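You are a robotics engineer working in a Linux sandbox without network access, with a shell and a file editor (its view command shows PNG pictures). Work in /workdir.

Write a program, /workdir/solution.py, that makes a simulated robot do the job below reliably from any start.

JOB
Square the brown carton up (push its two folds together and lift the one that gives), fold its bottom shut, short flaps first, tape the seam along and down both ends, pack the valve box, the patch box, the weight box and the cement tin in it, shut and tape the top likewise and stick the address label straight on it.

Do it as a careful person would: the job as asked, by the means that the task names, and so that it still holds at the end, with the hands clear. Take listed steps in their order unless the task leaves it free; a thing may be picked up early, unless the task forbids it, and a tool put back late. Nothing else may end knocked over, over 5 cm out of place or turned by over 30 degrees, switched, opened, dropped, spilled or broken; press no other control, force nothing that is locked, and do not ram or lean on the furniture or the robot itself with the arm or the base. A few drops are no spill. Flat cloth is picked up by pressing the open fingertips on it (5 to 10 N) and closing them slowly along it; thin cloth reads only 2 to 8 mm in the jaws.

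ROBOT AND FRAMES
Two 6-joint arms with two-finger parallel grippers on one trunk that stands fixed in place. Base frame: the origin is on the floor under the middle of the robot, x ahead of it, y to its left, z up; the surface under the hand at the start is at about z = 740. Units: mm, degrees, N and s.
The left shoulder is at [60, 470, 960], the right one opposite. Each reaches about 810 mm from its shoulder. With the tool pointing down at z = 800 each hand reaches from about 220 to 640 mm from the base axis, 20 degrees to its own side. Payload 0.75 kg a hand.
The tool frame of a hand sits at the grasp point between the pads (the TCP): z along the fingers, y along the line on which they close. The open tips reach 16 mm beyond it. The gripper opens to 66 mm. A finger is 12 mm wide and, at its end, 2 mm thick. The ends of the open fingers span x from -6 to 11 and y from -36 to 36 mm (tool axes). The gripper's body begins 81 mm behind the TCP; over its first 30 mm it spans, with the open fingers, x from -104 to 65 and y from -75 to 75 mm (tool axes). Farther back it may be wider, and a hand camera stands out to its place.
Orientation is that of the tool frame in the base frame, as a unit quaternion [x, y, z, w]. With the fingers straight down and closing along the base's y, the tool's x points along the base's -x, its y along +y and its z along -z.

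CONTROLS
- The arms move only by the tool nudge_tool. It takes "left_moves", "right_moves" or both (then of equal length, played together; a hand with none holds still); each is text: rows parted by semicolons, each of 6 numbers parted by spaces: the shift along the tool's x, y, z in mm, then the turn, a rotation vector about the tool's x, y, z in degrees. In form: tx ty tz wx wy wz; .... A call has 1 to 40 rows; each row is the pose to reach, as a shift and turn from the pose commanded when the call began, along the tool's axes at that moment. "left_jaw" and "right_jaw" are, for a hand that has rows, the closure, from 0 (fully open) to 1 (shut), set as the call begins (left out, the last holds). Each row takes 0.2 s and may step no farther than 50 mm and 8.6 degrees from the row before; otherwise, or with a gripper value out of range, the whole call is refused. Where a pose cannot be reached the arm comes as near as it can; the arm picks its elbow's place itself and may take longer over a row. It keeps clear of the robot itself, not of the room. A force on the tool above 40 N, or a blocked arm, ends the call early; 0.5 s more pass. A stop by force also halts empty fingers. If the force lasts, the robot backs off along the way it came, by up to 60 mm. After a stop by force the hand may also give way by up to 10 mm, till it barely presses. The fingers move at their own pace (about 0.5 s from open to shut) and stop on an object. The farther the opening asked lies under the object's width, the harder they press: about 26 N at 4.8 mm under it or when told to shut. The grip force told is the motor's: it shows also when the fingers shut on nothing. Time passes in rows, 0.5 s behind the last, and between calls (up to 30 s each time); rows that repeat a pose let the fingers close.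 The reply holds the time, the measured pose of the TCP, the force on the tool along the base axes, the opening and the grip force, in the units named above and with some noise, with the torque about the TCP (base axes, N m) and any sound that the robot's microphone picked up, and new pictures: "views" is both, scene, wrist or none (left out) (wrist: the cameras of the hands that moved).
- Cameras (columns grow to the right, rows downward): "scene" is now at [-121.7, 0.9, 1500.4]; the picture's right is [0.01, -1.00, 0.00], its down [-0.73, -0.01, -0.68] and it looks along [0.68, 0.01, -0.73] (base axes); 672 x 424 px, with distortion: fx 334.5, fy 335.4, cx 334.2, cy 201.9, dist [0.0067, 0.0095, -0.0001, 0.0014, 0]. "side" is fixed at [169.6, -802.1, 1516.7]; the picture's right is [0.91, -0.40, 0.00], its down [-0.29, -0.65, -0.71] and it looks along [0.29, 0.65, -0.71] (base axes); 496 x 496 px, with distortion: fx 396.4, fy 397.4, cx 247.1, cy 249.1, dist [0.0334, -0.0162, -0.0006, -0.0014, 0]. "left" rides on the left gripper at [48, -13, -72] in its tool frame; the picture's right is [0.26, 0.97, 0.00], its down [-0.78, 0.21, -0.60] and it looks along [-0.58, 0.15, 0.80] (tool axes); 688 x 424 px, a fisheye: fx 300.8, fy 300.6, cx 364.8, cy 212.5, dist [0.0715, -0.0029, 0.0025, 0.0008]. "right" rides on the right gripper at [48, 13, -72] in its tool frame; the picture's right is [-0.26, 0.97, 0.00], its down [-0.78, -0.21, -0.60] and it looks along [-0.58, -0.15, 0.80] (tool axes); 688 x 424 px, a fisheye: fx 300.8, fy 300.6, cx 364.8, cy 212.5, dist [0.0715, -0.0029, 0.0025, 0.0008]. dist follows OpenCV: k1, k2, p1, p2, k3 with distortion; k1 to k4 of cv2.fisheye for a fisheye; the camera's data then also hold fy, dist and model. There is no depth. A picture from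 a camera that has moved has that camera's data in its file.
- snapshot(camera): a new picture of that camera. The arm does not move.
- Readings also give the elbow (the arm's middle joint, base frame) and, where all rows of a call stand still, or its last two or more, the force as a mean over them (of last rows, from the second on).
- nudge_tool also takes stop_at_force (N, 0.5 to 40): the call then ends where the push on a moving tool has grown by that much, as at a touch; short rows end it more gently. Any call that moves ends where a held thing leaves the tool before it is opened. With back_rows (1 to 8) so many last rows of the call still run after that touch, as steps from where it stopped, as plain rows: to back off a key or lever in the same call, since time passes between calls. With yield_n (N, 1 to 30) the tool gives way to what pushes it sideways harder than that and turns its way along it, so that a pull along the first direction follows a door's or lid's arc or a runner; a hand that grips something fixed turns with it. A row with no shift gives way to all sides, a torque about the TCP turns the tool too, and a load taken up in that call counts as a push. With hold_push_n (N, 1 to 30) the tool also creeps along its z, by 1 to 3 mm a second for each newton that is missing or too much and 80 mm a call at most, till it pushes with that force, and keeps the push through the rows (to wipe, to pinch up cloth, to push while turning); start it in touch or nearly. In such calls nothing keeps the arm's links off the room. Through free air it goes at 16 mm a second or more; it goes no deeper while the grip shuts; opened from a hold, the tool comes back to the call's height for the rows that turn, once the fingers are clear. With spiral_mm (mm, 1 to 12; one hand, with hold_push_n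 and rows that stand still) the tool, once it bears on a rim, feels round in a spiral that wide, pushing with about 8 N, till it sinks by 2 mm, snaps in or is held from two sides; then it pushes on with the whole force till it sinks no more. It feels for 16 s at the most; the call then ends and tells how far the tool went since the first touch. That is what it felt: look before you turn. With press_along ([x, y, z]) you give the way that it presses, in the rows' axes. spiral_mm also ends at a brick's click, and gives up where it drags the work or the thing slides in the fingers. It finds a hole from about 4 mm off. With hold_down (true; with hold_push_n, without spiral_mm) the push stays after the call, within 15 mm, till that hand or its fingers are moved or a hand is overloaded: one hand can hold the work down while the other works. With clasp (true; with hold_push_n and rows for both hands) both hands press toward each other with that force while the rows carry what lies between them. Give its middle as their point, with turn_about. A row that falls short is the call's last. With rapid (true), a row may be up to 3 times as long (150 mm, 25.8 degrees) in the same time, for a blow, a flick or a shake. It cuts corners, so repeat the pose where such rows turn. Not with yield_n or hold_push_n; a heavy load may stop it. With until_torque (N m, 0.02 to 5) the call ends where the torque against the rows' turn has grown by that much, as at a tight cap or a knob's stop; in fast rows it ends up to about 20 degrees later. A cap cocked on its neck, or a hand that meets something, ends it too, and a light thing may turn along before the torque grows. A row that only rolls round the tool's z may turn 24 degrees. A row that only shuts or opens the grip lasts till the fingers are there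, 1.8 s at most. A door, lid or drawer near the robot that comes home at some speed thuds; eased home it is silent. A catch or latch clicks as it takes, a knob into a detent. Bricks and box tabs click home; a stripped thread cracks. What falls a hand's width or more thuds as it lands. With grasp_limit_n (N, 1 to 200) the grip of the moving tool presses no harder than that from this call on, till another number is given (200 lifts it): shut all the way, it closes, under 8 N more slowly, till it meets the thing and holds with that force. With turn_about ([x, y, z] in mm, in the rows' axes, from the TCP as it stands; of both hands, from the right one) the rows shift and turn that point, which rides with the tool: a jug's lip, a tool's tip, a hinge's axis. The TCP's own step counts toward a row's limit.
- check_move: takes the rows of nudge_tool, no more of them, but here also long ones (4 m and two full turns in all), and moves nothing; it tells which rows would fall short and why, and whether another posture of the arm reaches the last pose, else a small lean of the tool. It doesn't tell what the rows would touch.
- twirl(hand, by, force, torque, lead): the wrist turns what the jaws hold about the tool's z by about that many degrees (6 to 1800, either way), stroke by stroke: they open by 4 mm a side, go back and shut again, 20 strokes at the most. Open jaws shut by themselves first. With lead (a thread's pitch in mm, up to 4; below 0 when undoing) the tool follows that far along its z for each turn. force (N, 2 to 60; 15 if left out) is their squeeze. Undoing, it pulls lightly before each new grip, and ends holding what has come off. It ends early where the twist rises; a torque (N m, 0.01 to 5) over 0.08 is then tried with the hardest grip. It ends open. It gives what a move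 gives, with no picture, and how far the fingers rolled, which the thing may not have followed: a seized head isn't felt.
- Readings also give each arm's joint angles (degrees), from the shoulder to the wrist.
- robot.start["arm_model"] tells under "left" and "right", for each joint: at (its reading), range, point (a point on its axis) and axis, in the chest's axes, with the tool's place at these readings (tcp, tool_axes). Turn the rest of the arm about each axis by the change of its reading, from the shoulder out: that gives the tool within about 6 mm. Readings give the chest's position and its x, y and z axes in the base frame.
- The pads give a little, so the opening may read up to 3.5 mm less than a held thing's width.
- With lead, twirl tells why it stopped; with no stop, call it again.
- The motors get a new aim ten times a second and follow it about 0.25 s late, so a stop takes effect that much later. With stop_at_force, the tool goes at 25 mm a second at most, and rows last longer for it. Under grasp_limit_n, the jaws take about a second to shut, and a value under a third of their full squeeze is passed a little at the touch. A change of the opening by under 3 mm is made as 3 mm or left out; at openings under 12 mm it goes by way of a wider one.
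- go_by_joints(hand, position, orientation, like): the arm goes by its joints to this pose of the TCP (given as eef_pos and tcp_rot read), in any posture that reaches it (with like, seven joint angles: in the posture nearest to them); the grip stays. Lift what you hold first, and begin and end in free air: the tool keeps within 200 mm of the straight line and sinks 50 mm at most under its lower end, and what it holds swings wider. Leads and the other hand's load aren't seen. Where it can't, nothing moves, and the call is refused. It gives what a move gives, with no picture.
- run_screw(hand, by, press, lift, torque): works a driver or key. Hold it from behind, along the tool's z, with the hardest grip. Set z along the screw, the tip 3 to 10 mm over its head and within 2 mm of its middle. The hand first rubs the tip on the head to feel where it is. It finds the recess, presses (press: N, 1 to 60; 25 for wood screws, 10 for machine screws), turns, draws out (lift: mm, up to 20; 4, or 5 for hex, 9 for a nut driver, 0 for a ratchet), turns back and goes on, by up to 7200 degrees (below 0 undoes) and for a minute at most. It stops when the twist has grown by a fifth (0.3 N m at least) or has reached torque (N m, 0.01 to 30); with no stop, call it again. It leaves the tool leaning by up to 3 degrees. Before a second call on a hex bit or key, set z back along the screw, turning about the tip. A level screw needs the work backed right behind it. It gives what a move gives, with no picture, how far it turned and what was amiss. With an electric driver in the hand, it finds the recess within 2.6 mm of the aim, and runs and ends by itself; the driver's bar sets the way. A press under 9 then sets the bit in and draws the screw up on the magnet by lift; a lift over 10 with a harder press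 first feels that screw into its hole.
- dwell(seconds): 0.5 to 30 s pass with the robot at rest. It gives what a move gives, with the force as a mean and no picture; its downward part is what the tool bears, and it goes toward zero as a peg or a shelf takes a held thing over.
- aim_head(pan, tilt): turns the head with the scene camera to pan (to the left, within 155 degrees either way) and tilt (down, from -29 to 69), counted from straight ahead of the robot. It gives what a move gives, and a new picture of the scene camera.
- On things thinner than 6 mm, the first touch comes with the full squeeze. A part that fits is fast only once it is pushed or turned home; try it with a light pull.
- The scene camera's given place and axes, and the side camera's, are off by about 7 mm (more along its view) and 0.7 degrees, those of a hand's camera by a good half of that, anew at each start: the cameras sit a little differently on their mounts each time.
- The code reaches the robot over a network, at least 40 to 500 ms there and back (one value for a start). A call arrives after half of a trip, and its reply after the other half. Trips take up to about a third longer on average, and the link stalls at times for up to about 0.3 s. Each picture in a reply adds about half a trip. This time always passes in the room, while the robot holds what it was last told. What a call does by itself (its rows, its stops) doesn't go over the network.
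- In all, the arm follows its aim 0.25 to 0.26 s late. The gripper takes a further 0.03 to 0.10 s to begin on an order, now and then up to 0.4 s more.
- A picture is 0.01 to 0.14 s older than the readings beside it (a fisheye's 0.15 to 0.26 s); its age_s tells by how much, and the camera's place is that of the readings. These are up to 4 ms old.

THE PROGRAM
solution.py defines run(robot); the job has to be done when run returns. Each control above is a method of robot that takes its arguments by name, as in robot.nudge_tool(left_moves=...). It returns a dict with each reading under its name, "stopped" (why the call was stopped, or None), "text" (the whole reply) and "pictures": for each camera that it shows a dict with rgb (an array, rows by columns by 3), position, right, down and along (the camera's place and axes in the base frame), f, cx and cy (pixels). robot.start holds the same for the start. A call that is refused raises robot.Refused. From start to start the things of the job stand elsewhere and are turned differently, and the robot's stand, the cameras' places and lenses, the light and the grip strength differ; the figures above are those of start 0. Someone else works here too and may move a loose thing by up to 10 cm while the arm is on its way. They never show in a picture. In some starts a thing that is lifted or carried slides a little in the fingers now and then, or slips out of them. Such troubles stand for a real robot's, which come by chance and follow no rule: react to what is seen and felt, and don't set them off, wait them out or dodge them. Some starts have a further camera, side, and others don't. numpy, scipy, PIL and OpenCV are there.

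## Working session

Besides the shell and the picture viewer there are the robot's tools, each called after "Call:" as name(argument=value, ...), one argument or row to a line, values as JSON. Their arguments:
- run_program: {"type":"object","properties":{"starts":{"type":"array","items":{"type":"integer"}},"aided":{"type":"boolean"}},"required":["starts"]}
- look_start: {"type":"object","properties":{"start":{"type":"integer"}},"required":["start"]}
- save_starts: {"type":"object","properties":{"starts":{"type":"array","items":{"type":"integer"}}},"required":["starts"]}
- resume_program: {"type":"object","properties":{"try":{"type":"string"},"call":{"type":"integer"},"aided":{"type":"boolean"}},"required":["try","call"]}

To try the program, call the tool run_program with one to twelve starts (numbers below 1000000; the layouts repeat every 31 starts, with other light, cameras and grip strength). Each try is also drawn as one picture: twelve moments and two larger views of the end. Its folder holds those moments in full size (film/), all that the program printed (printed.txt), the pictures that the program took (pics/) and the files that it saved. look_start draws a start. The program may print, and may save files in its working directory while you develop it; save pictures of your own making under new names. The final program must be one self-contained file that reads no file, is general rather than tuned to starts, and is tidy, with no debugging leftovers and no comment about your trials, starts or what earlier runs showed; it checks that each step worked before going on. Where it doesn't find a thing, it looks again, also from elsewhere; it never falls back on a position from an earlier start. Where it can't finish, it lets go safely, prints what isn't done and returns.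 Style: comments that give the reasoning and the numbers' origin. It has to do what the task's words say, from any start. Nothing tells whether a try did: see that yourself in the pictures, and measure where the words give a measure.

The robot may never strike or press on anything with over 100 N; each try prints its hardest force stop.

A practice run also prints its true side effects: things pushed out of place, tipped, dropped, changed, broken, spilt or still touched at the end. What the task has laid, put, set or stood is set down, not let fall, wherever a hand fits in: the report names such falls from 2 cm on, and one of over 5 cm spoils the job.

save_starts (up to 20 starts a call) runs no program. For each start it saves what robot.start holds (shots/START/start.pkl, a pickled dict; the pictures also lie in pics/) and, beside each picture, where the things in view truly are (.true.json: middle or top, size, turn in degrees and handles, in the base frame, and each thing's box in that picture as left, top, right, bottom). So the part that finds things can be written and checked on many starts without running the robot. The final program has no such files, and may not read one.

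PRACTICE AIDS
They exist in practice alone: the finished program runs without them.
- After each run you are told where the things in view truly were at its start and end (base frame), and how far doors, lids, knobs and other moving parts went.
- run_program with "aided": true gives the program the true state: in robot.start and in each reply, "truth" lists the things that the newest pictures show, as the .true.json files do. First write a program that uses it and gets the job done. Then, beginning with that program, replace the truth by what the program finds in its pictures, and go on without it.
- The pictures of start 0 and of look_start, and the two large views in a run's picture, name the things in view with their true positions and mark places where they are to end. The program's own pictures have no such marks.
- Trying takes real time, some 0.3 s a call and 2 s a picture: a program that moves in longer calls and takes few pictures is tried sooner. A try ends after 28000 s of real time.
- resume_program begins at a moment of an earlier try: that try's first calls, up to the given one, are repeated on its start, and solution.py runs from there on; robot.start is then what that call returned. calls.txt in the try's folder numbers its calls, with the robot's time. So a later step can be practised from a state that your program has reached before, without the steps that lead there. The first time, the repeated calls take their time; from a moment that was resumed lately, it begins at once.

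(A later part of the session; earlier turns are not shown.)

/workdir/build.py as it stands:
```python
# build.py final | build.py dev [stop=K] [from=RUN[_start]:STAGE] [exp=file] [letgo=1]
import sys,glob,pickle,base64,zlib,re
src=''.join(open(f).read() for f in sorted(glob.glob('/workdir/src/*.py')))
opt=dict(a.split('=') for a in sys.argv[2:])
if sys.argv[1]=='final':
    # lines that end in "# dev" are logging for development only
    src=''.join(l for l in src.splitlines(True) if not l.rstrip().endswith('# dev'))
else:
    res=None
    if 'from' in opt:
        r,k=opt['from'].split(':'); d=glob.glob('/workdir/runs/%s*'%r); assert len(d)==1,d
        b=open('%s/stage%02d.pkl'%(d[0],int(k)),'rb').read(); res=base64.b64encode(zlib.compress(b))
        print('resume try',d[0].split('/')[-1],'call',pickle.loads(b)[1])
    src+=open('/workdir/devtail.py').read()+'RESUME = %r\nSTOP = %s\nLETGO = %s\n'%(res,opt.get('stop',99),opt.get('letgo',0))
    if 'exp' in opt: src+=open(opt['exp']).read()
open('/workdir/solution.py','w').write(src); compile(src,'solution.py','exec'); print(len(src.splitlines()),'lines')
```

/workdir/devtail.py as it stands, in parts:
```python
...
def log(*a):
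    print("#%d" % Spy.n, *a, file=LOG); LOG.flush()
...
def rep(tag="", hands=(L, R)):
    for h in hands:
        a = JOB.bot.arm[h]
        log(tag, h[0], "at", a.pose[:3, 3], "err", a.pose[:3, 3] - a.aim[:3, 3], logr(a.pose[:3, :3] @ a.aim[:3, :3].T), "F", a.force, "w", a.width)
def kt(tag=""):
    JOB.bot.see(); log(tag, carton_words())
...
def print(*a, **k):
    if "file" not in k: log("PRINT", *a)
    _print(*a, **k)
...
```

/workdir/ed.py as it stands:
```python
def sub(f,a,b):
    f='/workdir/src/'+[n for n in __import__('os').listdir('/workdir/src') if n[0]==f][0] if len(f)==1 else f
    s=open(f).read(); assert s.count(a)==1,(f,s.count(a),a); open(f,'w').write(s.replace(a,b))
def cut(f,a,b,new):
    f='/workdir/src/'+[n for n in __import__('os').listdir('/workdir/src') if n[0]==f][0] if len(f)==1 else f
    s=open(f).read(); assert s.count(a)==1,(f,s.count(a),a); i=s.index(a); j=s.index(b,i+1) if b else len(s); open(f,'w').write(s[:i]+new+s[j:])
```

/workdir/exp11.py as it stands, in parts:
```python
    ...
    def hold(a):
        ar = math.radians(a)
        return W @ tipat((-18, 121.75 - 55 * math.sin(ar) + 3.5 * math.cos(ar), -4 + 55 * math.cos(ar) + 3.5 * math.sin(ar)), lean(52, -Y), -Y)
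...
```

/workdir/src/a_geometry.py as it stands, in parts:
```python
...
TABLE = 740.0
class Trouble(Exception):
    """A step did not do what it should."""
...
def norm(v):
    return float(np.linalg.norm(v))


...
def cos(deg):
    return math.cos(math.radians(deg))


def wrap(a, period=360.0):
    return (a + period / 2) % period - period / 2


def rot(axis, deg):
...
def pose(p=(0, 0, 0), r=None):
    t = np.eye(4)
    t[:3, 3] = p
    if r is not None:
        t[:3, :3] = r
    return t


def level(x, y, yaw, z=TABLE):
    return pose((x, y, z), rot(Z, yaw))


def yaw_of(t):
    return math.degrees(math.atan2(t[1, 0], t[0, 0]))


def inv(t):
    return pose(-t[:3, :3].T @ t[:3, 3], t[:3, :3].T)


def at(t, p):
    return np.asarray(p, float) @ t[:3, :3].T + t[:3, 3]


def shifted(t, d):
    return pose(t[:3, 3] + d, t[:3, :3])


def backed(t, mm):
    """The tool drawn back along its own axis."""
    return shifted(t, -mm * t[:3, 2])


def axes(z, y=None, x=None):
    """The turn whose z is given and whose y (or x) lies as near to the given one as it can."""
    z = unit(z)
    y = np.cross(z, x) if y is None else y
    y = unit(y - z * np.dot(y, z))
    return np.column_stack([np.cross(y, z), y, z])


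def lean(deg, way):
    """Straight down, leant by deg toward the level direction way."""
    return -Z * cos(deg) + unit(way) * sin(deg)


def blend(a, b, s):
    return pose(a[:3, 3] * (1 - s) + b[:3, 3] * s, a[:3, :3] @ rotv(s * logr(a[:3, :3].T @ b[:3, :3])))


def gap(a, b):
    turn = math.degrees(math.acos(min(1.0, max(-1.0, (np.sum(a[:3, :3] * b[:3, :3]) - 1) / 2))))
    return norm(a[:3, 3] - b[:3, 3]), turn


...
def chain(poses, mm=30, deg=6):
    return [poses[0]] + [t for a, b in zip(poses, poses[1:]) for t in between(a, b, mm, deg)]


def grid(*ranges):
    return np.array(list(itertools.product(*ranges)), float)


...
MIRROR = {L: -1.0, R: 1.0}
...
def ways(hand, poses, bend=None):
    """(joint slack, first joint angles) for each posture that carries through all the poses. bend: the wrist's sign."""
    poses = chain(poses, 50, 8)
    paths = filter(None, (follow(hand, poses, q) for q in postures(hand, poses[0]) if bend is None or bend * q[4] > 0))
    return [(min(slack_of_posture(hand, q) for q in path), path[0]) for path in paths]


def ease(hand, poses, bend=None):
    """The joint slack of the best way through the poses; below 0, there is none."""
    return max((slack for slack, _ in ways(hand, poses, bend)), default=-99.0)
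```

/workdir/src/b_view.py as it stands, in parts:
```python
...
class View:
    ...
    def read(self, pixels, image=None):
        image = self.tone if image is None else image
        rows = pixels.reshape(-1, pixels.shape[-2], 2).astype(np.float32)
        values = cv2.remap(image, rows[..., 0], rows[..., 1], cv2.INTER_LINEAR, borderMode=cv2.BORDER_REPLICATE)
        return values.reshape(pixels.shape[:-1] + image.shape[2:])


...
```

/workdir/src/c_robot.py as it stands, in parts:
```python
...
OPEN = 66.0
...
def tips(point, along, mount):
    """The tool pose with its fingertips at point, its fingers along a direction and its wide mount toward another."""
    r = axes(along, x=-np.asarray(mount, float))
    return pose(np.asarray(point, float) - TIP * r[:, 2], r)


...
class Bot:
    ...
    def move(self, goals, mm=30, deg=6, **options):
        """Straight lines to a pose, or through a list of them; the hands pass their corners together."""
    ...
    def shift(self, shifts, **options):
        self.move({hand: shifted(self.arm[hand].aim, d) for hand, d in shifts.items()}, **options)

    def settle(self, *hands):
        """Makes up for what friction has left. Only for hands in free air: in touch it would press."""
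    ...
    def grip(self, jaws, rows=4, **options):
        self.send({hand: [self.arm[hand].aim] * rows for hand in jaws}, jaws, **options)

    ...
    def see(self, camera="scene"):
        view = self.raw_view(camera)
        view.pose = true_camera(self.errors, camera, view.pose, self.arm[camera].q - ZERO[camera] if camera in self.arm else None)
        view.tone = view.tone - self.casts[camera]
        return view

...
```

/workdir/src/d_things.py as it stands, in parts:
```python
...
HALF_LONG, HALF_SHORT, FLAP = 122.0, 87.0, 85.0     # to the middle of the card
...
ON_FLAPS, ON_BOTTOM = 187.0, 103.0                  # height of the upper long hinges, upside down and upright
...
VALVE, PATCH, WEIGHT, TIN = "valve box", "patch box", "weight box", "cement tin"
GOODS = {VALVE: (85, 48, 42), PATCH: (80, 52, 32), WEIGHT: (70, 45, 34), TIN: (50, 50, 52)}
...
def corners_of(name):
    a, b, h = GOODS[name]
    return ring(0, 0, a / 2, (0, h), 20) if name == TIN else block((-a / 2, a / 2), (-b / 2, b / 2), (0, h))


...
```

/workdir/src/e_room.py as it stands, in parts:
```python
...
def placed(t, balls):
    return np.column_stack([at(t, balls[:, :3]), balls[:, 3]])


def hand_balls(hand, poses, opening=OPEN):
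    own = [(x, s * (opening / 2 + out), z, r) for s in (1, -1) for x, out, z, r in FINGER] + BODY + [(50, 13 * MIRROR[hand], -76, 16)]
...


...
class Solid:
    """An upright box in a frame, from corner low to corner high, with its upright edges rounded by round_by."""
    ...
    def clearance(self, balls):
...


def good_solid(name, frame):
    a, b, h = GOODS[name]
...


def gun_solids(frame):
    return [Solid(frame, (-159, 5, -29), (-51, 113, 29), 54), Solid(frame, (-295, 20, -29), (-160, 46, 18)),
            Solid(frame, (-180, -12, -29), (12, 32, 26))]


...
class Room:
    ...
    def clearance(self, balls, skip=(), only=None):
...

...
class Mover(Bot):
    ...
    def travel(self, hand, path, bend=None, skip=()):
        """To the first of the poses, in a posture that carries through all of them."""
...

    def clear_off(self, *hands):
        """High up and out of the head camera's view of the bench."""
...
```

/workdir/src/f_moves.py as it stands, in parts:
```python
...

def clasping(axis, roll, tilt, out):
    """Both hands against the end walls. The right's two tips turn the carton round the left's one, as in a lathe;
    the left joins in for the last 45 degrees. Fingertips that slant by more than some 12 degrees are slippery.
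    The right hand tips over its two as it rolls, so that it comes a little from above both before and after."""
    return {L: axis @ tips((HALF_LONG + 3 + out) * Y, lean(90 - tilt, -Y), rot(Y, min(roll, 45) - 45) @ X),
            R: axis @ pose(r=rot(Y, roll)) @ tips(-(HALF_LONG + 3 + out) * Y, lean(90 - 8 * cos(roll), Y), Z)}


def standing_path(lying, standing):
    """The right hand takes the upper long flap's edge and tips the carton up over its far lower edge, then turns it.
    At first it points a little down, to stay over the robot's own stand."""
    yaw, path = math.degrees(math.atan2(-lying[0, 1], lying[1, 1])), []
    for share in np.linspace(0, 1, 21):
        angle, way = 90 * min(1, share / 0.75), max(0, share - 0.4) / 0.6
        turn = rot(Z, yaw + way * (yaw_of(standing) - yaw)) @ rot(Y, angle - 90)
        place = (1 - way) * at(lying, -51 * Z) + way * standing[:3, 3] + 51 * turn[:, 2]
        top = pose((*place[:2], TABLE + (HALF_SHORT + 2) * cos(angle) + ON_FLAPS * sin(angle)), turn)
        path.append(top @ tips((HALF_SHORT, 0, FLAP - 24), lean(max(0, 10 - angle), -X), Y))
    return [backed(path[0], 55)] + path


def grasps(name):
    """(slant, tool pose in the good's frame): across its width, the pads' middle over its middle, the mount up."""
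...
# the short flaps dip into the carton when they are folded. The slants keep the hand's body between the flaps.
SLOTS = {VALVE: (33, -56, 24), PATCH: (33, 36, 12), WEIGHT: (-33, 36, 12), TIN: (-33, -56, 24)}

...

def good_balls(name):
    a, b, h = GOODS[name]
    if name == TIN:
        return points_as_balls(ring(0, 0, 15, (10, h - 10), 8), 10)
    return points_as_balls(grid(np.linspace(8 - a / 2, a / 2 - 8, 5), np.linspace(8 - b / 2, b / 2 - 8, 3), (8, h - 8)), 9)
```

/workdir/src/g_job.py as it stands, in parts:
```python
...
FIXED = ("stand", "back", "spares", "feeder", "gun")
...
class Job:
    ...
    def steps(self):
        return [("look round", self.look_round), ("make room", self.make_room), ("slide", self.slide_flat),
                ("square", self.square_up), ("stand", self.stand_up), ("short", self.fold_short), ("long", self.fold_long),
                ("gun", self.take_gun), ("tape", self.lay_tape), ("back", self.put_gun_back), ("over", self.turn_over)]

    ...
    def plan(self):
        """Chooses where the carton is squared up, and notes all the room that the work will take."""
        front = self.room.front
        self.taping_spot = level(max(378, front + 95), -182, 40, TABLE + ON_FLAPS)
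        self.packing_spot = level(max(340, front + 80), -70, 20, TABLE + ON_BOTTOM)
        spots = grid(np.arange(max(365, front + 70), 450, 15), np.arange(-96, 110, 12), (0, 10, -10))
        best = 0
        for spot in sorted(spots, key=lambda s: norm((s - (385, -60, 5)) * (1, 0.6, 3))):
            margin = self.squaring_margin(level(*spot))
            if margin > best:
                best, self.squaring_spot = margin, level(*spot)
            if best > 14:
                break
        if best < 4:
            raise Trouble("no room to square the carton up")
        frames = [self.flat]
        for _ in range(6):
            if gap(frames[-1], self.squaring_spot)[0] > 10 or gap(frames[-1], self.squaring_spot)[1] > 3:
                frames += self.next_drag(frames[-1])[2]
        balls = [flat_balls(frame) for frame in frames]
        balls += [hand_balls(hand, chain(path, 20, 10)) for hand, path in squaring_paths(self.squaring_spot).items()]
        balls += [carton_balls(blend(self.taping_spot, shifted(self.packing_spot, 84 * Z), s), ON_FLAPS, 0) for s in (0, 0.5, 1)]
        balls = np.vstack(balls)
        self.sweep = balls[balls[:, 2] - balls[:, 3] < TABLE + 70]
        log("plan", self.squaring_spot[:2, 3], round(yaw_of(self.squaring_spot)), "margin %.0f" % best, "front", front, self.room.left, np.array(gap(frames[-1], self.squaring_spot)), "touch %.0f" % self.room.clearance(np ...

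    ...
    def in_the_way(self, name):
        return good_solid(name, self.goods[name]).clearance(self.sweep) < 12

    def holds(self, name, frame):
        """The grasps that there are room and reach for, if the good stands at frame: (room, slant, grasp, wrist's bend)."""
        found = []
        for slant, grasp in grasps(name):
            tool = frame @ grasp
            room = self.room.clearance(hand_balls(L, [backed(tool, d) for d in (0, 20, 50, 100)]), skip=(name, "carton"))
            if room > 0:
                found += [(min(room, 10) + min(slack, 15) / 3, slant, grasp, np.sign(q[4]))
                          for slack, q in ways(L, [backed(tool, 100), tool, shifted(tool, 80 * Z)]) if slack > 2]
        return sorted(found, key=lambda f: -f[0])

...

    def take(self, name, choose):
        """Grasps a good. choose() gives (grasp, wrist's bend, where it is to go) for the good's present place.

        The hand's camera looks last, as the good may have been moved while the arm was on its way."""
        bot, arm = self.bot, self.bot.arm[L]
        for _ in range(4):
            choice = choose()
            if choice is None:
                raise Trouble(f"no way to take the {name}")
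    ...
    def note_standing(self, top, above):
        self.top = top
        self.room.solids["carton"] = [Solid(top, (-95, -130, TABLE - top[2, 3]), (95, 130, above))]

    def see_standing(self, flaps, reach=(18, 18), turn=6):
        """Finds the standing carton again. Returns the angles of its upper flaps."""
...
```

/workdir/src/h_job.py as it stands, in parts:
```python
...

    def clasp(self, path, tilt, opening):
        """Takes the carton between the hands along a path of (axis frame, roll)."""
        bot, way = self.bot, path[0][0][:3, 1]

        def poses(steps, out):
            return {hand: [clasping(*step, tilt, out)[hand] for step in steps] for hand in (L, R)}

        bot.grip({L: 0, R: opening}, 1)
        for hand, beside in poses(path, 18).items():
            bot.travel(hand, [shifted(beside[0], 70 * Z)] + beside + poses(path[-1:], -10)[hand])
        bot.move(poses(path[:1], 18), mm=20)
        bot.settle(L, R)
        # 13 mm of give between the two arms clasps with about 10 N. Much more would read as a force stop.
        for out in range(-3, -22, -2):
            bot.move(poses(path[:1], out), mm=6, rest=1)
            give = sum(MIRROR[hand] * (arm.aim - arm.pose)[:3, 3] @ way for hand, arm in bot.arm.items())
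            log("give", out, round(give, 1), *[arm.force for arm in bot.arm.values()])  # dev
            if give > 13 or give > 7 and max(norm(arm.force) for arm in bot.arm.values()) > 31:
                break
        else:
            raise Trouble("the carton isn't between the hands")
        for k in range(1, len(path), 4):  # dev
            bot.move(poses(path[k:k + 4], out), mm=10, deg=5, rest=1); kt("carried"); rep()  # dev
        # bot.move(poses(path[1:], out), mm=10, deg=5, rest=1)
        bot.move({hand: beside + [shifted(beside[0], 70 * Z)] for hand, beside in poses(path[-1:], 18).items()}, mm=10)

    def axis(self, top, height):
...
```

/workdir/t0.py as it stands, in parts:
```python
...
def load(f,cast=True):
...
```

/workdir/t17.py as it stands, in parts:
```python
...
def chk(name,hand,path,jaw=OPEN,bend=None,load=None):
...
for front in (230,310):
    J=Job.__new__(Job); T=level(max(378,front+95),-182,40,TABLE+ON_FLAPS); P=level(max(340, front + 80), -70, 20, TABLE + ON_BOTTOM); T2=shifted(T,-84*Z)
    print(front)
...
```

View /workdir/start0/pics/000_scene.png

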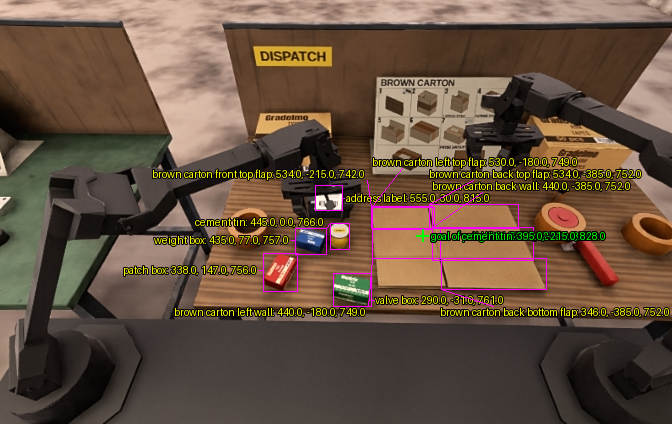

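```bash
cd /workdir && cat mock.py && cat > t21.py <<'EOF'
exec(open('t17.py').read().split("for front")[0])
def pp(top,name,grasp,across,along,slant):
    turn = top[:3, :3] @ rot(Y, -math.copysign(17, across)) @ axes(lean(slant, -Y), x=Y)
    corners = at(inv(grasp), corners_of(name)) @ turn.T
    tool = pose((*(at(top, (across, along, 0)) - corners.mean(0))[:2], TABLE + 7 - corners[:, 2].min()), turn)
    return [shifted(tool, 205 * Z+(33-along)*top[:3,1]*0.8), shifted(tool,50*Z), tool]
for front in (230,270,310):
  for y,psi in ((-70,20),(-50,20),(-30,20),(-50,10)):
    P=level(max(340, front + 80), y, psi, TABLE + ON_BOTTOM)
    walls={'+x':Solid(P,(85,-120,-100),(88,120,85)),'-x':Solid(P,(-88,-120,-100),(-85,120,85)),'+y':Solid(P,(-85,120,-100),(85,123,81)),'-y':Solid(P,(-85,-123,-100),(85,-120,81))}
    print(front,y,psi,end=': ')
    for name in GOODS:
        ac,al,sl=SLOTS[name]; al=33 if al>0 else -54
        for s in ((sl,sl+8) if al<0 else (sl,)):
            g=[g for k,g in grasps(name) if k==sl][0]
            path=pp(P,name,g,ac,al,s); b=hand_balls(L,chain(path,20),GOODS[name][1]+6)
            print(name[:3],s,'w%d'%min(round(w.clearance(b)) for k,w in walls.items()),'e%d'%ease(L,path),end=' | ')
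    print()
EOF
python3 t21.py; python3 - <<'EOF'
import sys; sys.path.insert(0,'/workdir')
import json,glob
for n in range(31):
    T={}
    for f in glob.glob('/workdir/shots/%d/**/*.true.json'%n,recursive=True):
        d=json.load(open(f)); d=d if isinstance(d,list) else d.get('things',d)
        for t in d: T[t['name']]=t
    l=T.get('address label'); print(n,[round(v) for v in l['centre'][:2]],round(l['yaw']),end='; ')
EOF
```

```text
# offline check of the planning on the 31 layouts (start pictures, uncalibrated)
exec(open('t0.py').read())
class Spy: T={}; n=0
def log(*a):
    if VERB or a[0]=='plan': print(*a,end=' ')
def carton_words(): return ''
VERB=0
def job_for(n):
    v=load(f'shots/{n}/pics/000_scene'); T=truth(n); J=Job.__new__(Job); J.bot=Mover.__new__(Mover); J.bot.room=Room(); J.goods={}; J.packed=[]
    J.see_flat(v,(450,-20,0),(140,180),36)
    t=T.get('brown carton'); off=np.zeros(3)
    if t: F=level(*t['centre'][:2],t['yaw']+90)@pose((0,121,0)); off[:2]=F[:2,3]-J.flat[:2,3]; J.flat=F
    v.pose[:3,3]+=off
    for name in GOODS:
        t=T.get(name); J.note_good(name,level(*t['centre'][:2],t['yaw']) if t else find_good(v,name,on_bench)[0][1])
    t=T['address label']; J.label=level(*t['centre'][:2],t['yaw']+90,815); J.room.solids['feeder']=feeder_solids(J.label)
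    t=T.get('red tape gun'); g=level(*t['centre'][:2],t['yaw'],769)@pose((141.5,-50.5,0)) if t else find_gun(v)
    if g is None: print('no gun',n); g=J.flat@pose((170,-450,29),rot(Z,0))
    J.note_gun(g)
    t=T.get('spare tape roll'); 
    J.room.map_bench(v,[at(f,corners_of(k)) for k,f in J.goods.items()]+[at(J.label,block((-58,90),(-62,62),(-75,0))),at(g,np.vstack([ring(-105,59,56,(-29,29)),HANDLE,block((-180,12),(-12,32),(-29,26))]))])
    fr,le=J.room.front,J.room.left
    J.room.solids['spares']=[Solid(level(fr+215,y,0),(-57,-57,0),(57,57,50),57) for y in (le-100,le-1170)]
    return J
def sketch(J,n,s=0.25):
    im=np.full((int(480*s),int(1250*s),3),255,np.uint8); px=lambda p:(int((560-p[1])*s),int((700-p[0])*s))
    cv2.rectangle(im,px((J.room.front,J.room.left)),px((900,-900)),(200,200,200),1)
    for b in J.sweep[::3]: im[min(im.shape[0]-1,max(0,px(b)[1])),min(im.shape[1]-1,max(0,px(b)[0]))]=(255,200,120)
    for k,ss in J.room.solids.items():
        for so in ss:
            if k in('stand','back'): continue
            h=so.half; P=at(inv(so.into),np.vstack([ring(i*h[0],j*h[1],so.round_by,[0],12) for i in(1,-1) for j in(1,-1)]))
            cv2.polylines(im,[cv2.convexHull(np.array([px(p) for p in P]))],True,{VALVE:(0,160,0),PATCH:(0,0,255),WEIGHT:(255,0,0),TIN:(0,200,200)}.get(k,(60,60,60)),1)
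    cv2.putText(im,str(n),(2,12),0,0.4,(0,0,0)); im[0]=0; im[:,0]=0
    return im
if __name__=='__main__':
    ims=[]
    for n in ([int(a) for a in sys.argv[1:]] or range(31)):
        f=f'/tmp/job{n}.pkl'
        if not os.path.exists(f): pickle.dump(job_for(n),open(f,'wb'))
        J=pickle.load(open(f,'rb')); t0=time.time(); moved=[]
        def park(name):
            g,b,there=J.parking(name); moved.append(name[:3]); J.note_good(name,there)
        J.park=park
        try: J.make_room(); r='ok'
        except Trouble as e: r=str(e)
        if hasattr(J,'sweep'):
            sp=J.squaring_spot; print(n,r,moved,'%.0fs'%(time.time()-t0)); ims.append(sketch(J,n))
        else: print(n,r)
    save(ims,'a',5)
230 -70 20: val 24 w12 e8 | val 32 w10 e14 | pat 12 w1 e20 | wei 12 w1 e18 | cem 24 w13 e7 | cem 32 w10 e14 | 
230 -50 20: val 24 w12 e13 | val 32 w10 e18 | pat 12 w1 e23 | wei 12 w1 e22 | cem 24 w13 e12 | cem 32 w10 e17 | 
230 -30 20: val 24 w12 e17 | val 32 w10 e18 | pat 12 w1 e26 | wei 12 w1 e25 | cem 24 w13 e16 | cem 32 w10 e21 | 
230 -50 10: val 24 w12 e14 | val 32 w10 e18 | pat 12 w1 e24 | wei 12 w1 e20 | cem 24 w13 e11 | cem 32 w10 e16 | 
270 -70 20: val 24 w12 e7 | val 32 w10 e13 | pat 12 w1 e19 | wei 12 w1 e17 | cem 24 w13 e5 | cem 32 w10 e12 | 
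270 -50 20: val 24 w12 e12 | val 32 w10 e17 | pat 12 w1 e23 | wei 12 w1 e21 | cem 24 w13 e11 | cem 32 w10 e16 | 
270 -30 20: val 24 w12 e16 | val 32 w10 e18 | pat 12 w1 e26 | wei 12 w1 e24 | cem 24 w13 e15 | cem 32 w10 e20 | 
270 -50 10: val 24 w12 e13 | val 32 w10 e17 | pat 12 w1 e23 | wei 12 w1 e19 | cem 24 w13 e9 | cem 32 w10 e15 | 
310 -70 20: val 24 w12 e0 | val 32 w10 e8 | pat 12 w1 e15 | wei 12 w1 e2 | cem 24 w13 e-99 | cem 32 w10 e6 | 
310 -50 20: val 24 w12 e7 | val 32 w10 e13 | pat 12 w1 e19 | wei 12 w1 e16 | cem 24 w13 e3 | cem 32 w10 e11 | 
310 -30 20: val 24 w12 e12 | val 32 w10 e16 | pat 12 w1 e22 | wei 12 w1 e19 | cem 24 w13 e9 | cem 32 w10 e15 | 
310 -50 10: val 24 w12 e7 | val 32 w10 e13 | pat 12 w1 e19 | wei 12 w1 e12 | cem 24 w13 e0 | cem 32 w10 e9 | 
0 [555, 30] -90; 1 [566, 149] -59; 2 [554, 140] -92; 3 [579, 173] -105; 4 [570, 14] -121; 5 [555, 130] -90; 6 [588, 80] -115; 7 [577, 112] -98; 8 [568, 277] -107; 9 [557, 59] -108; 10 [605, 180] -90; 11 [555, 30] -90; 12 [555, 130] -90; 13 [607, 96] -101; 14 [602, 46] -83; 15 [555, 80] -90; 16 [605, 80] -90; 17 [505, 30] -90; 18 [557, 34] -84; 19 [576, 36] -118; 20 [582, 108] -111; 21 [600, 77] -97; 22 [572, 12] -78; 23 [555, 30] -90; 24 [513, 69] -88; 25 [520, 164] -83; 26 [585, 82] -100; 27 [559, 18] -70; 28 [555, 30] -90; 29 [588, 48] -81; 30 [551, 187] -96; 
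```

```bash
cd /workdir && cat ed.py last.sh && cat > /tmp/e1.py <<'EOF'
from ed import *
cut('f','def clasping(','def standing_path(','''def shoving(axis, out):
    """Both hands against the end walls, a little from above so as to stay over the robot's stand."""
    return {L: axis @ tips((HALF_LONG + 3 + out) * Y, lean(62, -Y), X), R: axis @ tips(-(HALF_LONG + 3 + out) * Y, lean(72, Y), Z)}


def turning(axis, roll, out):
    """The right's two tips turn the carton round the left's one, as in a lathe; the left joins in for the last
    45 degrees. Fingertips that slant by more than some 12 degrees are slippery, so both come nearly square.
    The right hand tips over its two as it rolls, so that it comes a little from above both before and after."""
    return {L: axis @ tips((HALF_LONG + 3 + out) * Y, lean(80, -Y), rot(Y, min(roll, 45) - 45) @ X),
            R: axis @ pose(r=rot(Y, roll)) @ tips(-(HALF_LONG + 3 + out) * Y, lean(90 - 8 * cos(roll), Y), Z)}


def at_level(top, height):
    return level(*top[:2, 3], yaw_of(top), TABLE + height)


def turning_steps(top):
    """The axis lies 75 mm from the carton's bottom, which keeps the turning hand off the bench before and after."""
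    return [(at_level(top, 115), 180)] + [(at_level(top, 190), roll) for roll in range(180, -1, -15)] + [(at_level(top, 71), 0)]


''')
cut('f','SLOTS = {','def good_balls(','''SLOTS = {VALVE: (33, -54, 30), PATCH: (33, 38, 6), WEIGHT: (-33, 38, 6), TIN: (-33, -54, 30)}


def packing_path(top, name, grasp):
    """From over the flaps at the left end, till the good's lowest edge is on the floor, which is two cards thick."""
    across, along, slant = SLOTS[name]
    turn = top[:3, :3] @ rot(Y, -math.copysign(17, across)) @ axes(lean(slant, -Y), x=Y)
    corners = at(inv(grasp), corners_of(name)) @ turn.T
    tool = pose((*(at(top, (across, along, 0)) - corners.mean(0))[:2], TABLE + 7 - corners[:, 2].min()), turn)
    return [shifted(tool, top[:3, :3] @ (-0.5 * across, 0.8 * (38 - along), 205)), shifted(tool, 55 * Z), tool]


''')
cut('h','    def clasp(self','@@END@@','''    def clasp(self, hands, steps, opening):
        """Takes the carton between the hands and through some steps. hands(*step, mm off the walls) gives their poses."""
        bot, way = self.bot, steps[0][0][:3, 1]

        def poses(some, out):
            return {hand: [hands(*step, out)[hand] for step in some] for hand in (L, R)}

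        bot.grip({L: 0, R: opening}, 1)
        for hand, beside in poses(steps, 18).items():
            bot.travel(hand, [shifted(beside[0], 70 * Z)] + beside + poses(steps[-1:], -10)[hand])
        bot.move(poses(steps[:1], 18), mm=20)
        bot.settle(L, R)
        # 13 mm of give between the two arms clasps with about 10 N. Much more would read as a force stop.
        for out in range(-3, -22, -2):
            bot.move(poses(steps[:1], out), mm=6, rest=1)
            give = sum(MIRROR[hand] * (arm.aim - arm.pose)[:3, 3] @ way for hand, arm in bot.arm.items())
            log("give", out, round(give, 1), *[arm.force for arm in bot.arm.values()])  # dev
            if give > 13 or give > 7 and max(norm(arm.force) for arm in bot.arm.values()) > 31:
                break
        else:
            raise Trouble("the carton isn't between the hands")
        bot.move(poses(steps[1:], out), mm=10, deg=5, rest=1)
        kt("carried"); rep()  # dev
        bot.move({hand: beside + [shifted(beside[0], 70 * Z)] for hand, beside in poses(steps[-1:], 18).items()}, mm=10)

    def slide_to(self, spot, flaps):
        """Slides the standing carton over the bench."""
        height = self.top[2, 3] - TABLE
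        goal = at_level(spot, height)
        for _ in range(5):
            self.bot.clear_off(L, R)
            self.see_standing(flaps, (40, 40), 15)
            far, turn = gap(self.top, goal)
            if far < 14 and turn < 4:
                return
            self.clasp(shoving, [(at_level(blend(self.top, goal, s), height - 28),) for s in np.linspace(0, 1, 5)], OPEN)
            self.note_standing(goal, FLAP * cos(flaps[0]))
        raise Trouble("the carton won't slide to its place")

    def turn_over(self):
        self.slide_to(self.packing_spot, (90, 90, 90, 90))
        # With the tips far apart, only one of them would bear if the hand is a degree askew.
        self.clasp(turning, turning_steps(self.top), 26)
        self.note_standing(at_level(self.top, ON_BOTTOM), FLAP)

    # ------------------------------------------------------------ packing

    def pack(self, name):
        bot, arm = self.bot, self.bot.arm[L]
        self.slide_to(self.packing_spot, (0, 0, 0, 0))
        grasp, _, path = self.take(name, lambda: self.packing(name, self.top))
        bot.shift({L: 80 * Z}, mm=16)
        bot.travel(L, path)
        bot.settle(L)
        bot.move({L: path[1]}, mm=16)
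        bot.settle(L)
        bot.move({L: shifted(path[2], -2 * Z)}, mm=6, rest=1)
        rep("put", [L])  # dev
        bot.grip({L: min(OPEN, arm.width + 14)})
        arm.load = None
        bot.move({L: path[1::-1]}, mm=16, rest=2)
        del self.goods[name]
        bot.see(L)  # dev

    def pack_all(self):
        for name in GOODS:
            self.pack(name)
        self.slide_to(self.taping_spot, (0, 0, 0, 0))
''')
cut('g','    def holds(self','    def take(self','''    def holds(self, name, frame, top=None, gone=()):
        """The grasps that there are room and reach for: (score, slant, grasp, wrist's bend), best first.
        The good stands at frame, the open carton at top, and the goods named in gone are packed."""
        found = []
        for slant, grasp in grasps(name):
            tool = frame @ grasp
            balls = hand_balls(L, [backed(tool, d) for d in (0, 20, 50, 100)])
            room = self.room.clearance(balls, skip=(name, "carton", *gone))
            room = room if top is None else min(room, carton_solid(top, FLAP).clearance(balls))
            if room > 0:
                found += [(min(room, 10) + min(slack, 15) / 3, slant, grasp, np.sign(q[4]))
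                          for slack, q in ways(L, [backed(tool, 100), tool, shifted(tool, 80 * Z)]) if slack > 2]
        return sorted(found, key=lambda f: -f[0])

    def packing(self, name, top, frame=None, least=0):
        """A grasp, the wrist's bend and the way into the carton, or None. The good should come down nearly level."""
        earlier = list(GOODS)[:list(GOODS).index(name)]
        holds = self.holds(name, self.goods[name] if frame is None else frame, top, earlier)
        for score, slant, grasp, bend in sorted(holds, key=lambda h: abs(h[1] - SLOTS[name][2]) / 2 - h[0]):
            if abs(slant - SLOTS[name][2]) < 20 and score > least:
                return grasp, bend, packing_path(top, name, grasp)
        return None

    def parking(self, name):
        """A grasp, the wrist's bend and the nearest place out of the way from where the good can be packed, or None."""
        here, room = self.goods[name], self.room
        holds = self.holds(name, here)
        yaws = (yaw_of(here),) if name == TIN else (-40, 0, 45, 90, 140, 180, -135, -90)
        spots = grid(np.arange(room.front + 35, 620, 15), np.arange(60, room.left - 30, 15), yaws)
        others = [other for other in self.goods if other != name]
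        for spot in sorted(spots, key=lambda s: norm(s[:2] - here[:2, 3]) + 0.3 * abs(wrap(s[2] - yaw_of(here)))) if holds else ():
            there = level(*spot)
            balls = placed(there, good_balls(name))
            if (balls[:, 0].min() < room.front + 12 or balls[:, 1].max() > room.left - 15 or room.clearance(balls, only=FIXED) < 14
                    or room.clearance(balls, only=others) < 28 or good_solid(name, there).clearance(self.sweep) < 22
                    or not self.packing(name, self.packing_spot, there, 12)):
                continue
            again = [hold for hold in self.holds(name, there) if hold[0] > 9]
            for _, _, grasp, bend in holds:
                if any(np.allclose(grasp, hold[2]) and bend == hold[3] for hold in again):
                    return grasp, bend, there
        return None

''')
sub('g','''        return good_solid(name, self.goods[name]).clearance(self.sweep) < 12
''','''        return good_solid(name, self.goods[name]).clearance(self.sweep) < 12 or not self.packing(name, self.packing_spot, least=8)
''')
sub('g','''level(max(340, front + 80), -70, 20,''','''level(max(345, front + 80), -55, 18,''')
sub('g','''        balls = np.vstack(balls)
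''','''        balls += [hand_balls(L, [turning(*step, 18)[L] for step in turning_steps(self.packing_spot)], 0)]
        balls = np.vstack(balls)
''')
sub('g','''[Solid(top, (-95, -130, TABLE - top[2, 3]), (95, 130, above))]''','''[carton_solid(top, above)]''')
sub('e','''def gun_solids(''','''def carton_solid(top, above):
    return Solid(top, (-95, -130, TABLE - top[2, 3]), (95, 130, above))


def gun_solids(''')
sub('g','''("over", self.turn_over)]''','''("over", self.turn_over),
                ("pack", self.pack_all), ("short", self.fold_short), ("long", self.fold_long),
                ("gun", self.take_gun), ("tape", self.lay_tape), ("back", self.put_gun_back)]''')
EOF
echo '@@END@@' >> src/h_job.py; python3 /tmp/e1.py; sed -i '/@@END@@/d' src/h_job.py; tail -5 src/h_job.py; cat > t20.py <<'EOF'
exec(open('t17.py').read().split("for front")[0])
for front in (230,270,310):
    P=level(max(345, front + 80), -55, 18, TABLE + ON_BOTTOM)
    walls={'+x':Solid(P,(85,-120,-100),(88,120,85)),'-x':Solid(P,(-88,-120,-100),(-85,120,85)),'+y':Solid(P,(-85,120,-100),(85,123,81)),'-y':Solid(P,(-85,-123,-100),(85,-120,81))}
    for name in GOODS:
        for sl,g in [o for o in list(grasps(name))[:4] if abs(o[0]-SLOTS[name][2])<20][:2]:
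            path=packing_path(P,name,g); b=hand_balls(L,chain(path,20),GOODS[name][1]+14)
            print(name[:3],sl,min((round(w.clearance(b)),k) for k,w in walls.items()),'e%d'%ease(L,path),end=' | ')
    print()
    path=turning_steps(P)
    for h in (L,R): chk('flip',h,[turning(*s,18)[h] for s in path]+[turning(*path[-1],-10)[h]],0 if h==L else 26)
    T=level(max(378,front+95),-182,40,TABLE+ON_FLAPS)
    for a,b,ht in ((T,P,159),(P,T,75)):
        path=[at_level(blend(a,b,s),ht) for s in np.linspace(0,1,5)]
        for h in (L,R): chk('slide',h,[shoving(s,18)[h] for s in path]+[shoving(path[-1],-10)[h]],0 if h==L else 66)
    print()
EOF
python3 build.py dev; python3 t20.py
```

```text
def sub(f,a,b):
    f='/workdir/src/'+[n for n in __import__('os').listdir('/workdir/src') if n[0]==f][0] if len(f)==1 else f
    s=open(f).read(); assert s.count(a)==1,(f,s.count(a),a); open(f,'w').write(s.replace(a,b))
def cut(f,a,b,new):
    f='/workdir/src/'+[n for n in __import__('os').listdir('/workdir/src') if n[0]==f][0] if len(f)==1 else f
    s=open(f).read(); assert s.count(a)==1,(f,s.count(a),a); i=s.index(a); j=s.index(b,i+1) if b else len(s); open(f,'w').write(s[:i]+new+s[j:])
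#!/bin/bash
# last.sh [width] [grep -v pattern]
cd /workdir; D=$(ls -d runs/* | tail -1); ln -sfn $D cur; echo $D $(date +%H:%M); grep -vE "${2:-^$}" $D/log.txt 2>/dev/null | sed "s/ [lrfk][bt]=-\?[01]\b//g" | cut -c1-${1:-200}; grep -A8 Traceback $D/printed.txt | cut -c1-200

    def pack_all(self):
        for name in GOODS:
            self.pack(name)
        self.slide_to(self.taping_spot, (0, 0, 0, 0))
2062 lines
val 12 (7, '+x') e17 | val 24 (7, '+x') e16 | pat 12 (6, '+y') e20 | pat 24 (7, '+y') e20 | wei 12 (6, '+y') e17 | wei 24 (7, '+y') e15 | cem 12 (7, '-x') e15 | cem 24 (7, '-x') e15 | 
  flip l slack 28 bend -1 stand 13 table 39;  flip r slack 20 bend 1 stand 173 table 18;  slide l slack 16 bend -1 stand 66 table 157;  slide r slack 13 bend 1 stand 171 table 124;  slide l slack 22 bend -1 stand 0 table 73;  slide r slack 8 bend 1 stand 162 table 40;
val 12 (7, '+x') e16 | val 24 (7, '+x') e15 | pat 12 (6, '+y') e19 | pat 24 (7, '+y') e20 | wei 12 (6, '+y') e15 | wei 24 (7, '+y') e13 | cem 12 (7, '-x') e15 | cem 24 (7, '-x') e14 | 
  flip l slack 28 bend -1 stand 18 table 39;  flip r slack 20 bend 1 stand 178 table 18;  slide l slack 16 bend -1 stand 66 table 157;  slide r slack 13 bend 1 stand 176 table 124;  slide l slack 22 bend -1 stand 0 table 73;  slide r slack 8 bend 1 stand 167 table 40;
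val 12 (7, '+x') e12 | val 24 (7, '+x') e10 | pat 12 (6, '+y') e15 | pat 24 (7, '+y') e11 | wei 12 (6, '+y') e-99 | wei 24 (7, '+y') e-99 | cem 12 (7, '-x') e9 | cem 24 (7, '-x') e8 | 
  flip l slack 28 bend -1 stand 58 table 39;  flip r slack 16 bend 1 stand 218 table 18;  slide l slack 14 bend -1 stand 75 table 157;  slide r slack 10 bend 1 stand 214 table 124;  slide l slack 20 bend -1 stand 25 table 73;  slide r slack 2 bend 1 stand 207 table 40;
```

```bash
cd /workdir && cat > /tmp/e1.py <<'EOF'
from ed import *
sub('f','''    return [shifted(tool, top[:3, :3] @ (-0.5 * across, 0.8 * (38 - along), 205)), shifted(tool, 55 * Z), tool]
''','''    over = pose(at(top, (0, 25, tool[2, 3] + 210 - top[2, 3])), top[:3, :3] @ axes(lean(max(slant, 20), -Y), x=Y))
    return [over, shifted(tool, 80 * Z), tool]
''')
sub('f','lean(62, -Y), X), R: axis @ tips(-(HALF_LONG + 3 + out) * Y, lean(72, Y), Z)}','lean(57, -Y), X), R: axis @ tips(-(HALF_LONG + 3 + out) * Y, lean(66, Y), Z)}')
sub('h','height - 28),)','height - 24),)')
sub('h','''        bot.move({L: path[1]}, mm=16)
''','''        bot.move({L: [path[1], shifted(path[2], 25 * Z)]}, mm=14)
''')
EOF
python3 /tmp/e1.py; sed -i 's/(T,P,159),(P,T,75)/(T,P,163),(P,T,79)/' t20.py; python3 build.py dev; python3 t20.py; python3 build.py dev from=081:10 stop=12
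```

```text
2063 lines
val 12 (7, '+x') e17 | val 24 (7, '+x') e16 | pat 12 (6, '+y') e20 | pat 24 (7, '+y') e20 | wei 12 (6, '+y') e17 | wei 24 (7, '+y') e18 | cem 12 (7, '-x') e15 | cem 24 (7, '-x') e15 | 
  flip l slack 28 bend -1 stand 13 table 39;  flip r slack 20 bend 1 stand 173 table 18;  slide l slack 7 bend -1 stand 80 table 162;  slide r slack 16 bend 1 stand 173 table 139;  slide l slack 16 bend -1 stand 5 table 78;  slide r slack 12 bend 1 stand 162 table 55;
val 12 (7, '+x') e16 | val 24 (7, '+x') e15 | pat 12 (6, '+y') e19 | pat 24 (7, '+y') e20 | wei 12 (6, '+y') e17 | wei 24 (7, '+y') e17 | cem 12 (7, '-x') e15 | cem 24 (7, '-x') e14 | 
  flip l slack 28 bend -1 stand 18 table 39;  flip r slack 20 bend 1 stand 178 table 18;  slide l slack 7 bend -1 stand 80 table 162;  slide r slack 16 bend 1 stand 178 table 139;  slide l slack 16 bend -1 stand 5 table 78;  slide r slack 12 bend 1 stand 167 table 55;
val 12 (7, '+x') e12 | val 24 (7, '+x') e10 | pat 12 (6, '+y') e15 | pat 24 (7, '+y') e16 | wei 12 (6, '+y') e11 | wei 24 (7, '+y') e11 | cem 12 (7, '-x') e9 | cem 24 (7, '-x') e8 | 
  flip l slack 28 bend -1 stand 58 table 39;  flip r slack 16 bend 1 stand 218 table 18;slide left NO WAY
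  slide r slack 13 bend 1 stand 216 table 139;  slide l slack 14 bend -1 stand 30 table 78;  slide r slack 6 bend 1 stand 207 table 55;
resume try 081_start0 call 279
2063 lines
```

```bash
cd /workdir && cat > /tmp/e1.py <<'EOF'
from ed import *
cut('f','def shoving(','def turning(','''def shoving(axis, out):
    """Both hands against the end walls; low down, they come more from above so as to stay over the robot's stand."""
    low = np.interp(axis[2, 3] - TABLE, (80, 160), (1, 0))
    return {L: axis @ tips((HALF_LONG + 3 + out) * Y, lean(78 - 21 * low, -Y), X),
            R: axis @ tips(-(HALF_LONG + 3 + out) * Y, lean(78 - 12 * low, Y), Z)}


''')
EOF
python3 /tmp/e1.py; python3 build.py dev from=081:10 stop=12;  python3 t20.py | grep flip; cat > x_p.py <<'EOF'
_steps = Job.steps
def steps(self):
    self.packing_spot = level(max(345, self.room.front + 80), -55, 18, TABLE + ON_BOTTOM)
    return _steps(self)
Job.steps = steps
EOF
python3 build.py dev from=081:10 stop=12 exp=x_p.py
```

```text
resume try 081_start0 call 279
2065 lines
  flip l slack 28 bend -1 stand 13 table 39;  flip r slack 20 bend 1 stand 173 table 18;  slide l slack 37 bend -1 stand 38 table 130;  slide r slack 10 bend 1 stand 172 table 117;  slide l slack 16 bend -1 stand 5 table 78;  slide r slack 12 bend 1 stand 162 table 55;
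  flip l slack 28 bend -1 stand 18 table 39;  flip r slack 20 bend 1 stand 178 table 18;  slide l slack 38 bend -1 stand 38 table 130;  slide r slack 10 bend 1 stand 176 table 117;  slide l slack 16 bend -1 stand 5 table 78;  slide r slack 12 bend 1 stand 167 table 55;
  flip l slack 28 bend -1 stand 58 table 39;  flip r slack 16 bend 1 stand 218 table 18;  slide l slack 37 bend -1 stand 51 table 130;  slide r slack 6 bend 1 stand 214 table 117;  slide l slack 14 bend -1 stand 30 table 78;  slide r slack 6 bend 1 stand 207 table 55;
resume try 081_start0 call 279
2070 lines
```

Call:
resume_program(
  try="081_start0",
  call=279,
  aided=true,
)

```text
start 0: the program ran to its end; ended at 721 s after 31 calls; force stops 1, the hardest at 40 N; side effects: depot carton right is still touched; depot carton left is still touched; picture: runs/088_start0/film.png
truly, at the start (base frame, mm): brown carton middle [440.0, -215.0, 742.0], turned -90.0 degrees; valve box middle [290.0, -31.0, 761.0], turned -102.0 degrees; brown carton inside top [395.0, -215.0, 828.0], turned -90.0 degrees; patch box middle [338.0, 147.0, 756.0], turned -21.0 degrees; weight box middle [435.0, 77.0, 757.0], turned 72.0 degrees; cement tin middle [445.0, 0.0, 766.0], turned -90.0 degrees; address label middle [555.0, 30.0, 815.0], turned -90.0 degrees; brown carton back wall middle [440.0, -385.0, 752.0], turned to 178.0 degrees (shut 90.0, open 0.0); brown carton back top flap middle [534.0, -385.0, 752.0], turned to 0.0 degrees (shut 90.0, open 0.0); brown carton right wall middle [440.0, -420.0, 745.0], turned to 2.0 degrees (shut 90.0, open 0.0); brown carton right top flap middle [530.0, -420.0, 745.0], turned to -0.0 degrees (shut 90.0, open 0.0); brown carton back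 bottom flap middle [346.0, -385.0, 752.0], turned to 0.0 degrees (shut 90.0, open 0.0); brown carton front top flap middle [534.0, -215.0, 742.0], turned to 0.0 degrees (shut 90.0, open 0.0); brown carton right bottom flap middle [350.0, -420.0, 745.0], turned to -0.0 degrees (shut 90.0, open 0.0); brown carton left wall middle [440.0, -180.0, 749.0], turned to 2.0 degrees (shut 90.0, open 0.0); brown carton left top flap middle [530.0, -180.0, 749.0], turned to 0.0 degrees (shut 90.0, open 0.0)
truly, at the end (base frame, mm): brown carton middle [427.0, -25.0, 792.0], turned -71.0 degrees; valve box middle [301.0, 241.0, 761.0], turned -179.0 degrees; patch box middle [341.0, 145.0, 756.0], turned -21.0 degrees; weight box middle [435.0, 77.0, 757.0], turned 72.0 degrees; cement tin middle [512.0, 136.0, 766.0], turned -90.0 degrees; address label middle [555.0, 30.0, 815.0], turned -90.0 degrees; brown carton right wall middle [385.0, -171.0, 792.0], turned to 88.3 degrees (shut 90.0, open 0.0); brown carton left wall middle [306.0, 60.0, 792.0], turned to 88.3 degrees (shut 90.0, open 0.0); brown carton left top flap middle [306.0, 60.0, 882.0], turned to 0.0 degrees (shut 90.0, open 0.0); brown carton right top flap middle [385.0, -170.0, 882.0], turned to -0.1 degrees (shut 90.0, open 0.0); brown carton right bottom flap middle [370.0, -130.0, 746.0], turned to 89.9 degrees (shut 90.0, open 0.0); brown carton left bottom flap middle [321.0, 20.0, 746.0], turned to 89.9 degrees (shut 90.0, open 0.0); brown carton back bottom flap middle [305.0, -72.0, 742.0], turned to 90.2 degrees (shut 90.0, open 0.0); brown carton back wall middle [264.0, -85.0, 792.0], turned to 91.7 degrees (shut 90.0, open 0.0); brown carton front bottom flap middle [386.0, -39.0, 742.0],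 turned to 90.1 degrees (shut 90.0, open 0.0); brown carton front top flap middle [427.0, -25.0, 886.0], turned to -0.1 degrees (shut 90.0, open 0.0)
truly, parts that move: brown carton back wall turns from 90 (shut) to 0 (open) degrees: 178 at the start, 91.7 to 178 on the way, 91.7 at the end; brown carton back top flap turns from 90 (shut) to 0 (open) degrees: 0 at the start, 0 to 0 on the way, 0 at the end; brown carton right wall turns from 90 (shut) to 0 (open) degrees: 2 at the start, 2 to 88.3 on the way, 88.3 at the end; brown carton right top flap turns from 90 (shut) to 0 (open) degrees: -0 at the start, -0.1 to -0 on the way, -0.1 at the end; brown carton back bottom flap turns from 90 (shut) to 0 (open) degrees: 0 at the start, 0 to 90.3 on the way, 90.2 at the end; brown carton front top flap turns from 90 (shut) to 0 (open) degrees: 0 at the start, -0.1 to 1.7 on the way, -0.1 at the end; brown carton right bottom flap turns from 90 (shut) to 0 (open) degrees: -0 at the start, -0 to 90 on the way, 89.9 at the end; brown carton left wall turns from 90 (shut) to 0 (open) degrees: 2 at the start, 2 to 88.3 on the way, 88.3 at the end
FAILED 10 turn_over Trouble('a move was stopped: stopped in row 29 (left hand): the force on the tool passed its limit at 40 N (the readings are from after the stop); the commanded pose is now the measured one')
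```

```bash
cd /workdir && ./last.sh 200; cat cur/calls.txt | tail -8 | cut -c1-200
```

```text
runs/088_start0 05:56
#282 standing [ 370.5 -174.3   40.8   -3.2   79.2   85.9   88.2   77.3] 0.50 K [ 364.5 -171.2  876.1] yaw 40.8 l_z -0.00 h_z -1.00 th 88 lb=90 rb=90 fb=90 kb=90
#290 give -3 3.6 [-5.8 13.8  5.4] [20.6 -1.1 -6.6]
#291 give -5 6.2 [-7.5 16.3  4.3] [23.6 -2.9 -6.9]
#292 give -7 10.2 [-9.4 17.8  6.3] [24.6 -4.3 -6.7]
#293 give -9 13.7 [-12.7  23.6   7.8] [24.6 -7.3 -7.3]
#295 carried K [342.  -55.5 876.6] yaw 18.7 l_z -0.00 h_z -1.00 th 88 lb=90 rb=90 fb=90 kb=90
#295  l at [304.3  73.3 903.1] err [ 0.   3.  -3.2] [0.7 0.6 0.3] F [ 3.5 -0.2 -8.4] w 0.0
#295  r at [ 391.6 -190.1  905.8] err [ 5.9 -9.9 -0.5] [-0.5 -0.3 -1.5] F [ 14.9 -10.2  -5.9] w 66.0
#299 standing [345.1 -54.5  18.4  -1.7  84.7  93.5  83.2  84.8] 0.56 K [339.  -52.6 876. ] yaw 18.7 l_z -0.00 h_z -1.00 th 88 rb=90 kb=90
#305 give -3 3.9 [-6.9 13.3  8.4] [ 6.7 -3.6 -5.5]
#306 give -5 7.3 [-9.9 18.8 10.6] [13.  -5.4 -7.8]
#307 give -7 11.6 [-10.3  21.6  12. ] [13.4 -8.4 -9.9]
#308 give -9 15.7 [-12.4  27.3  13.7] [ 15.2 -11.8  -8.2]
#310 nudge_tool stopped in row 29 (left hand): the force on the tool passed its limit at 40 N (the readings are from after the stop); the commanded pose is now the measured one 
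#310 FAILED 10 turn_over Trouble('a move was stopped: stopped in row 29 (left hand): the force on the tool passed its limit at 40 N (the readings are from after the stop); the commanded pose is now th
303 700.0 s nudge_tool
304 700.9 s nudge_tool
305 702.5 s nudge_tool
306 703.5 s nudge_tool
307 704.5 s nudge_tool
308 705.4 s nudge_tool
309 714.1 s nudge_tool
310 720.9 s nudge_tool
```

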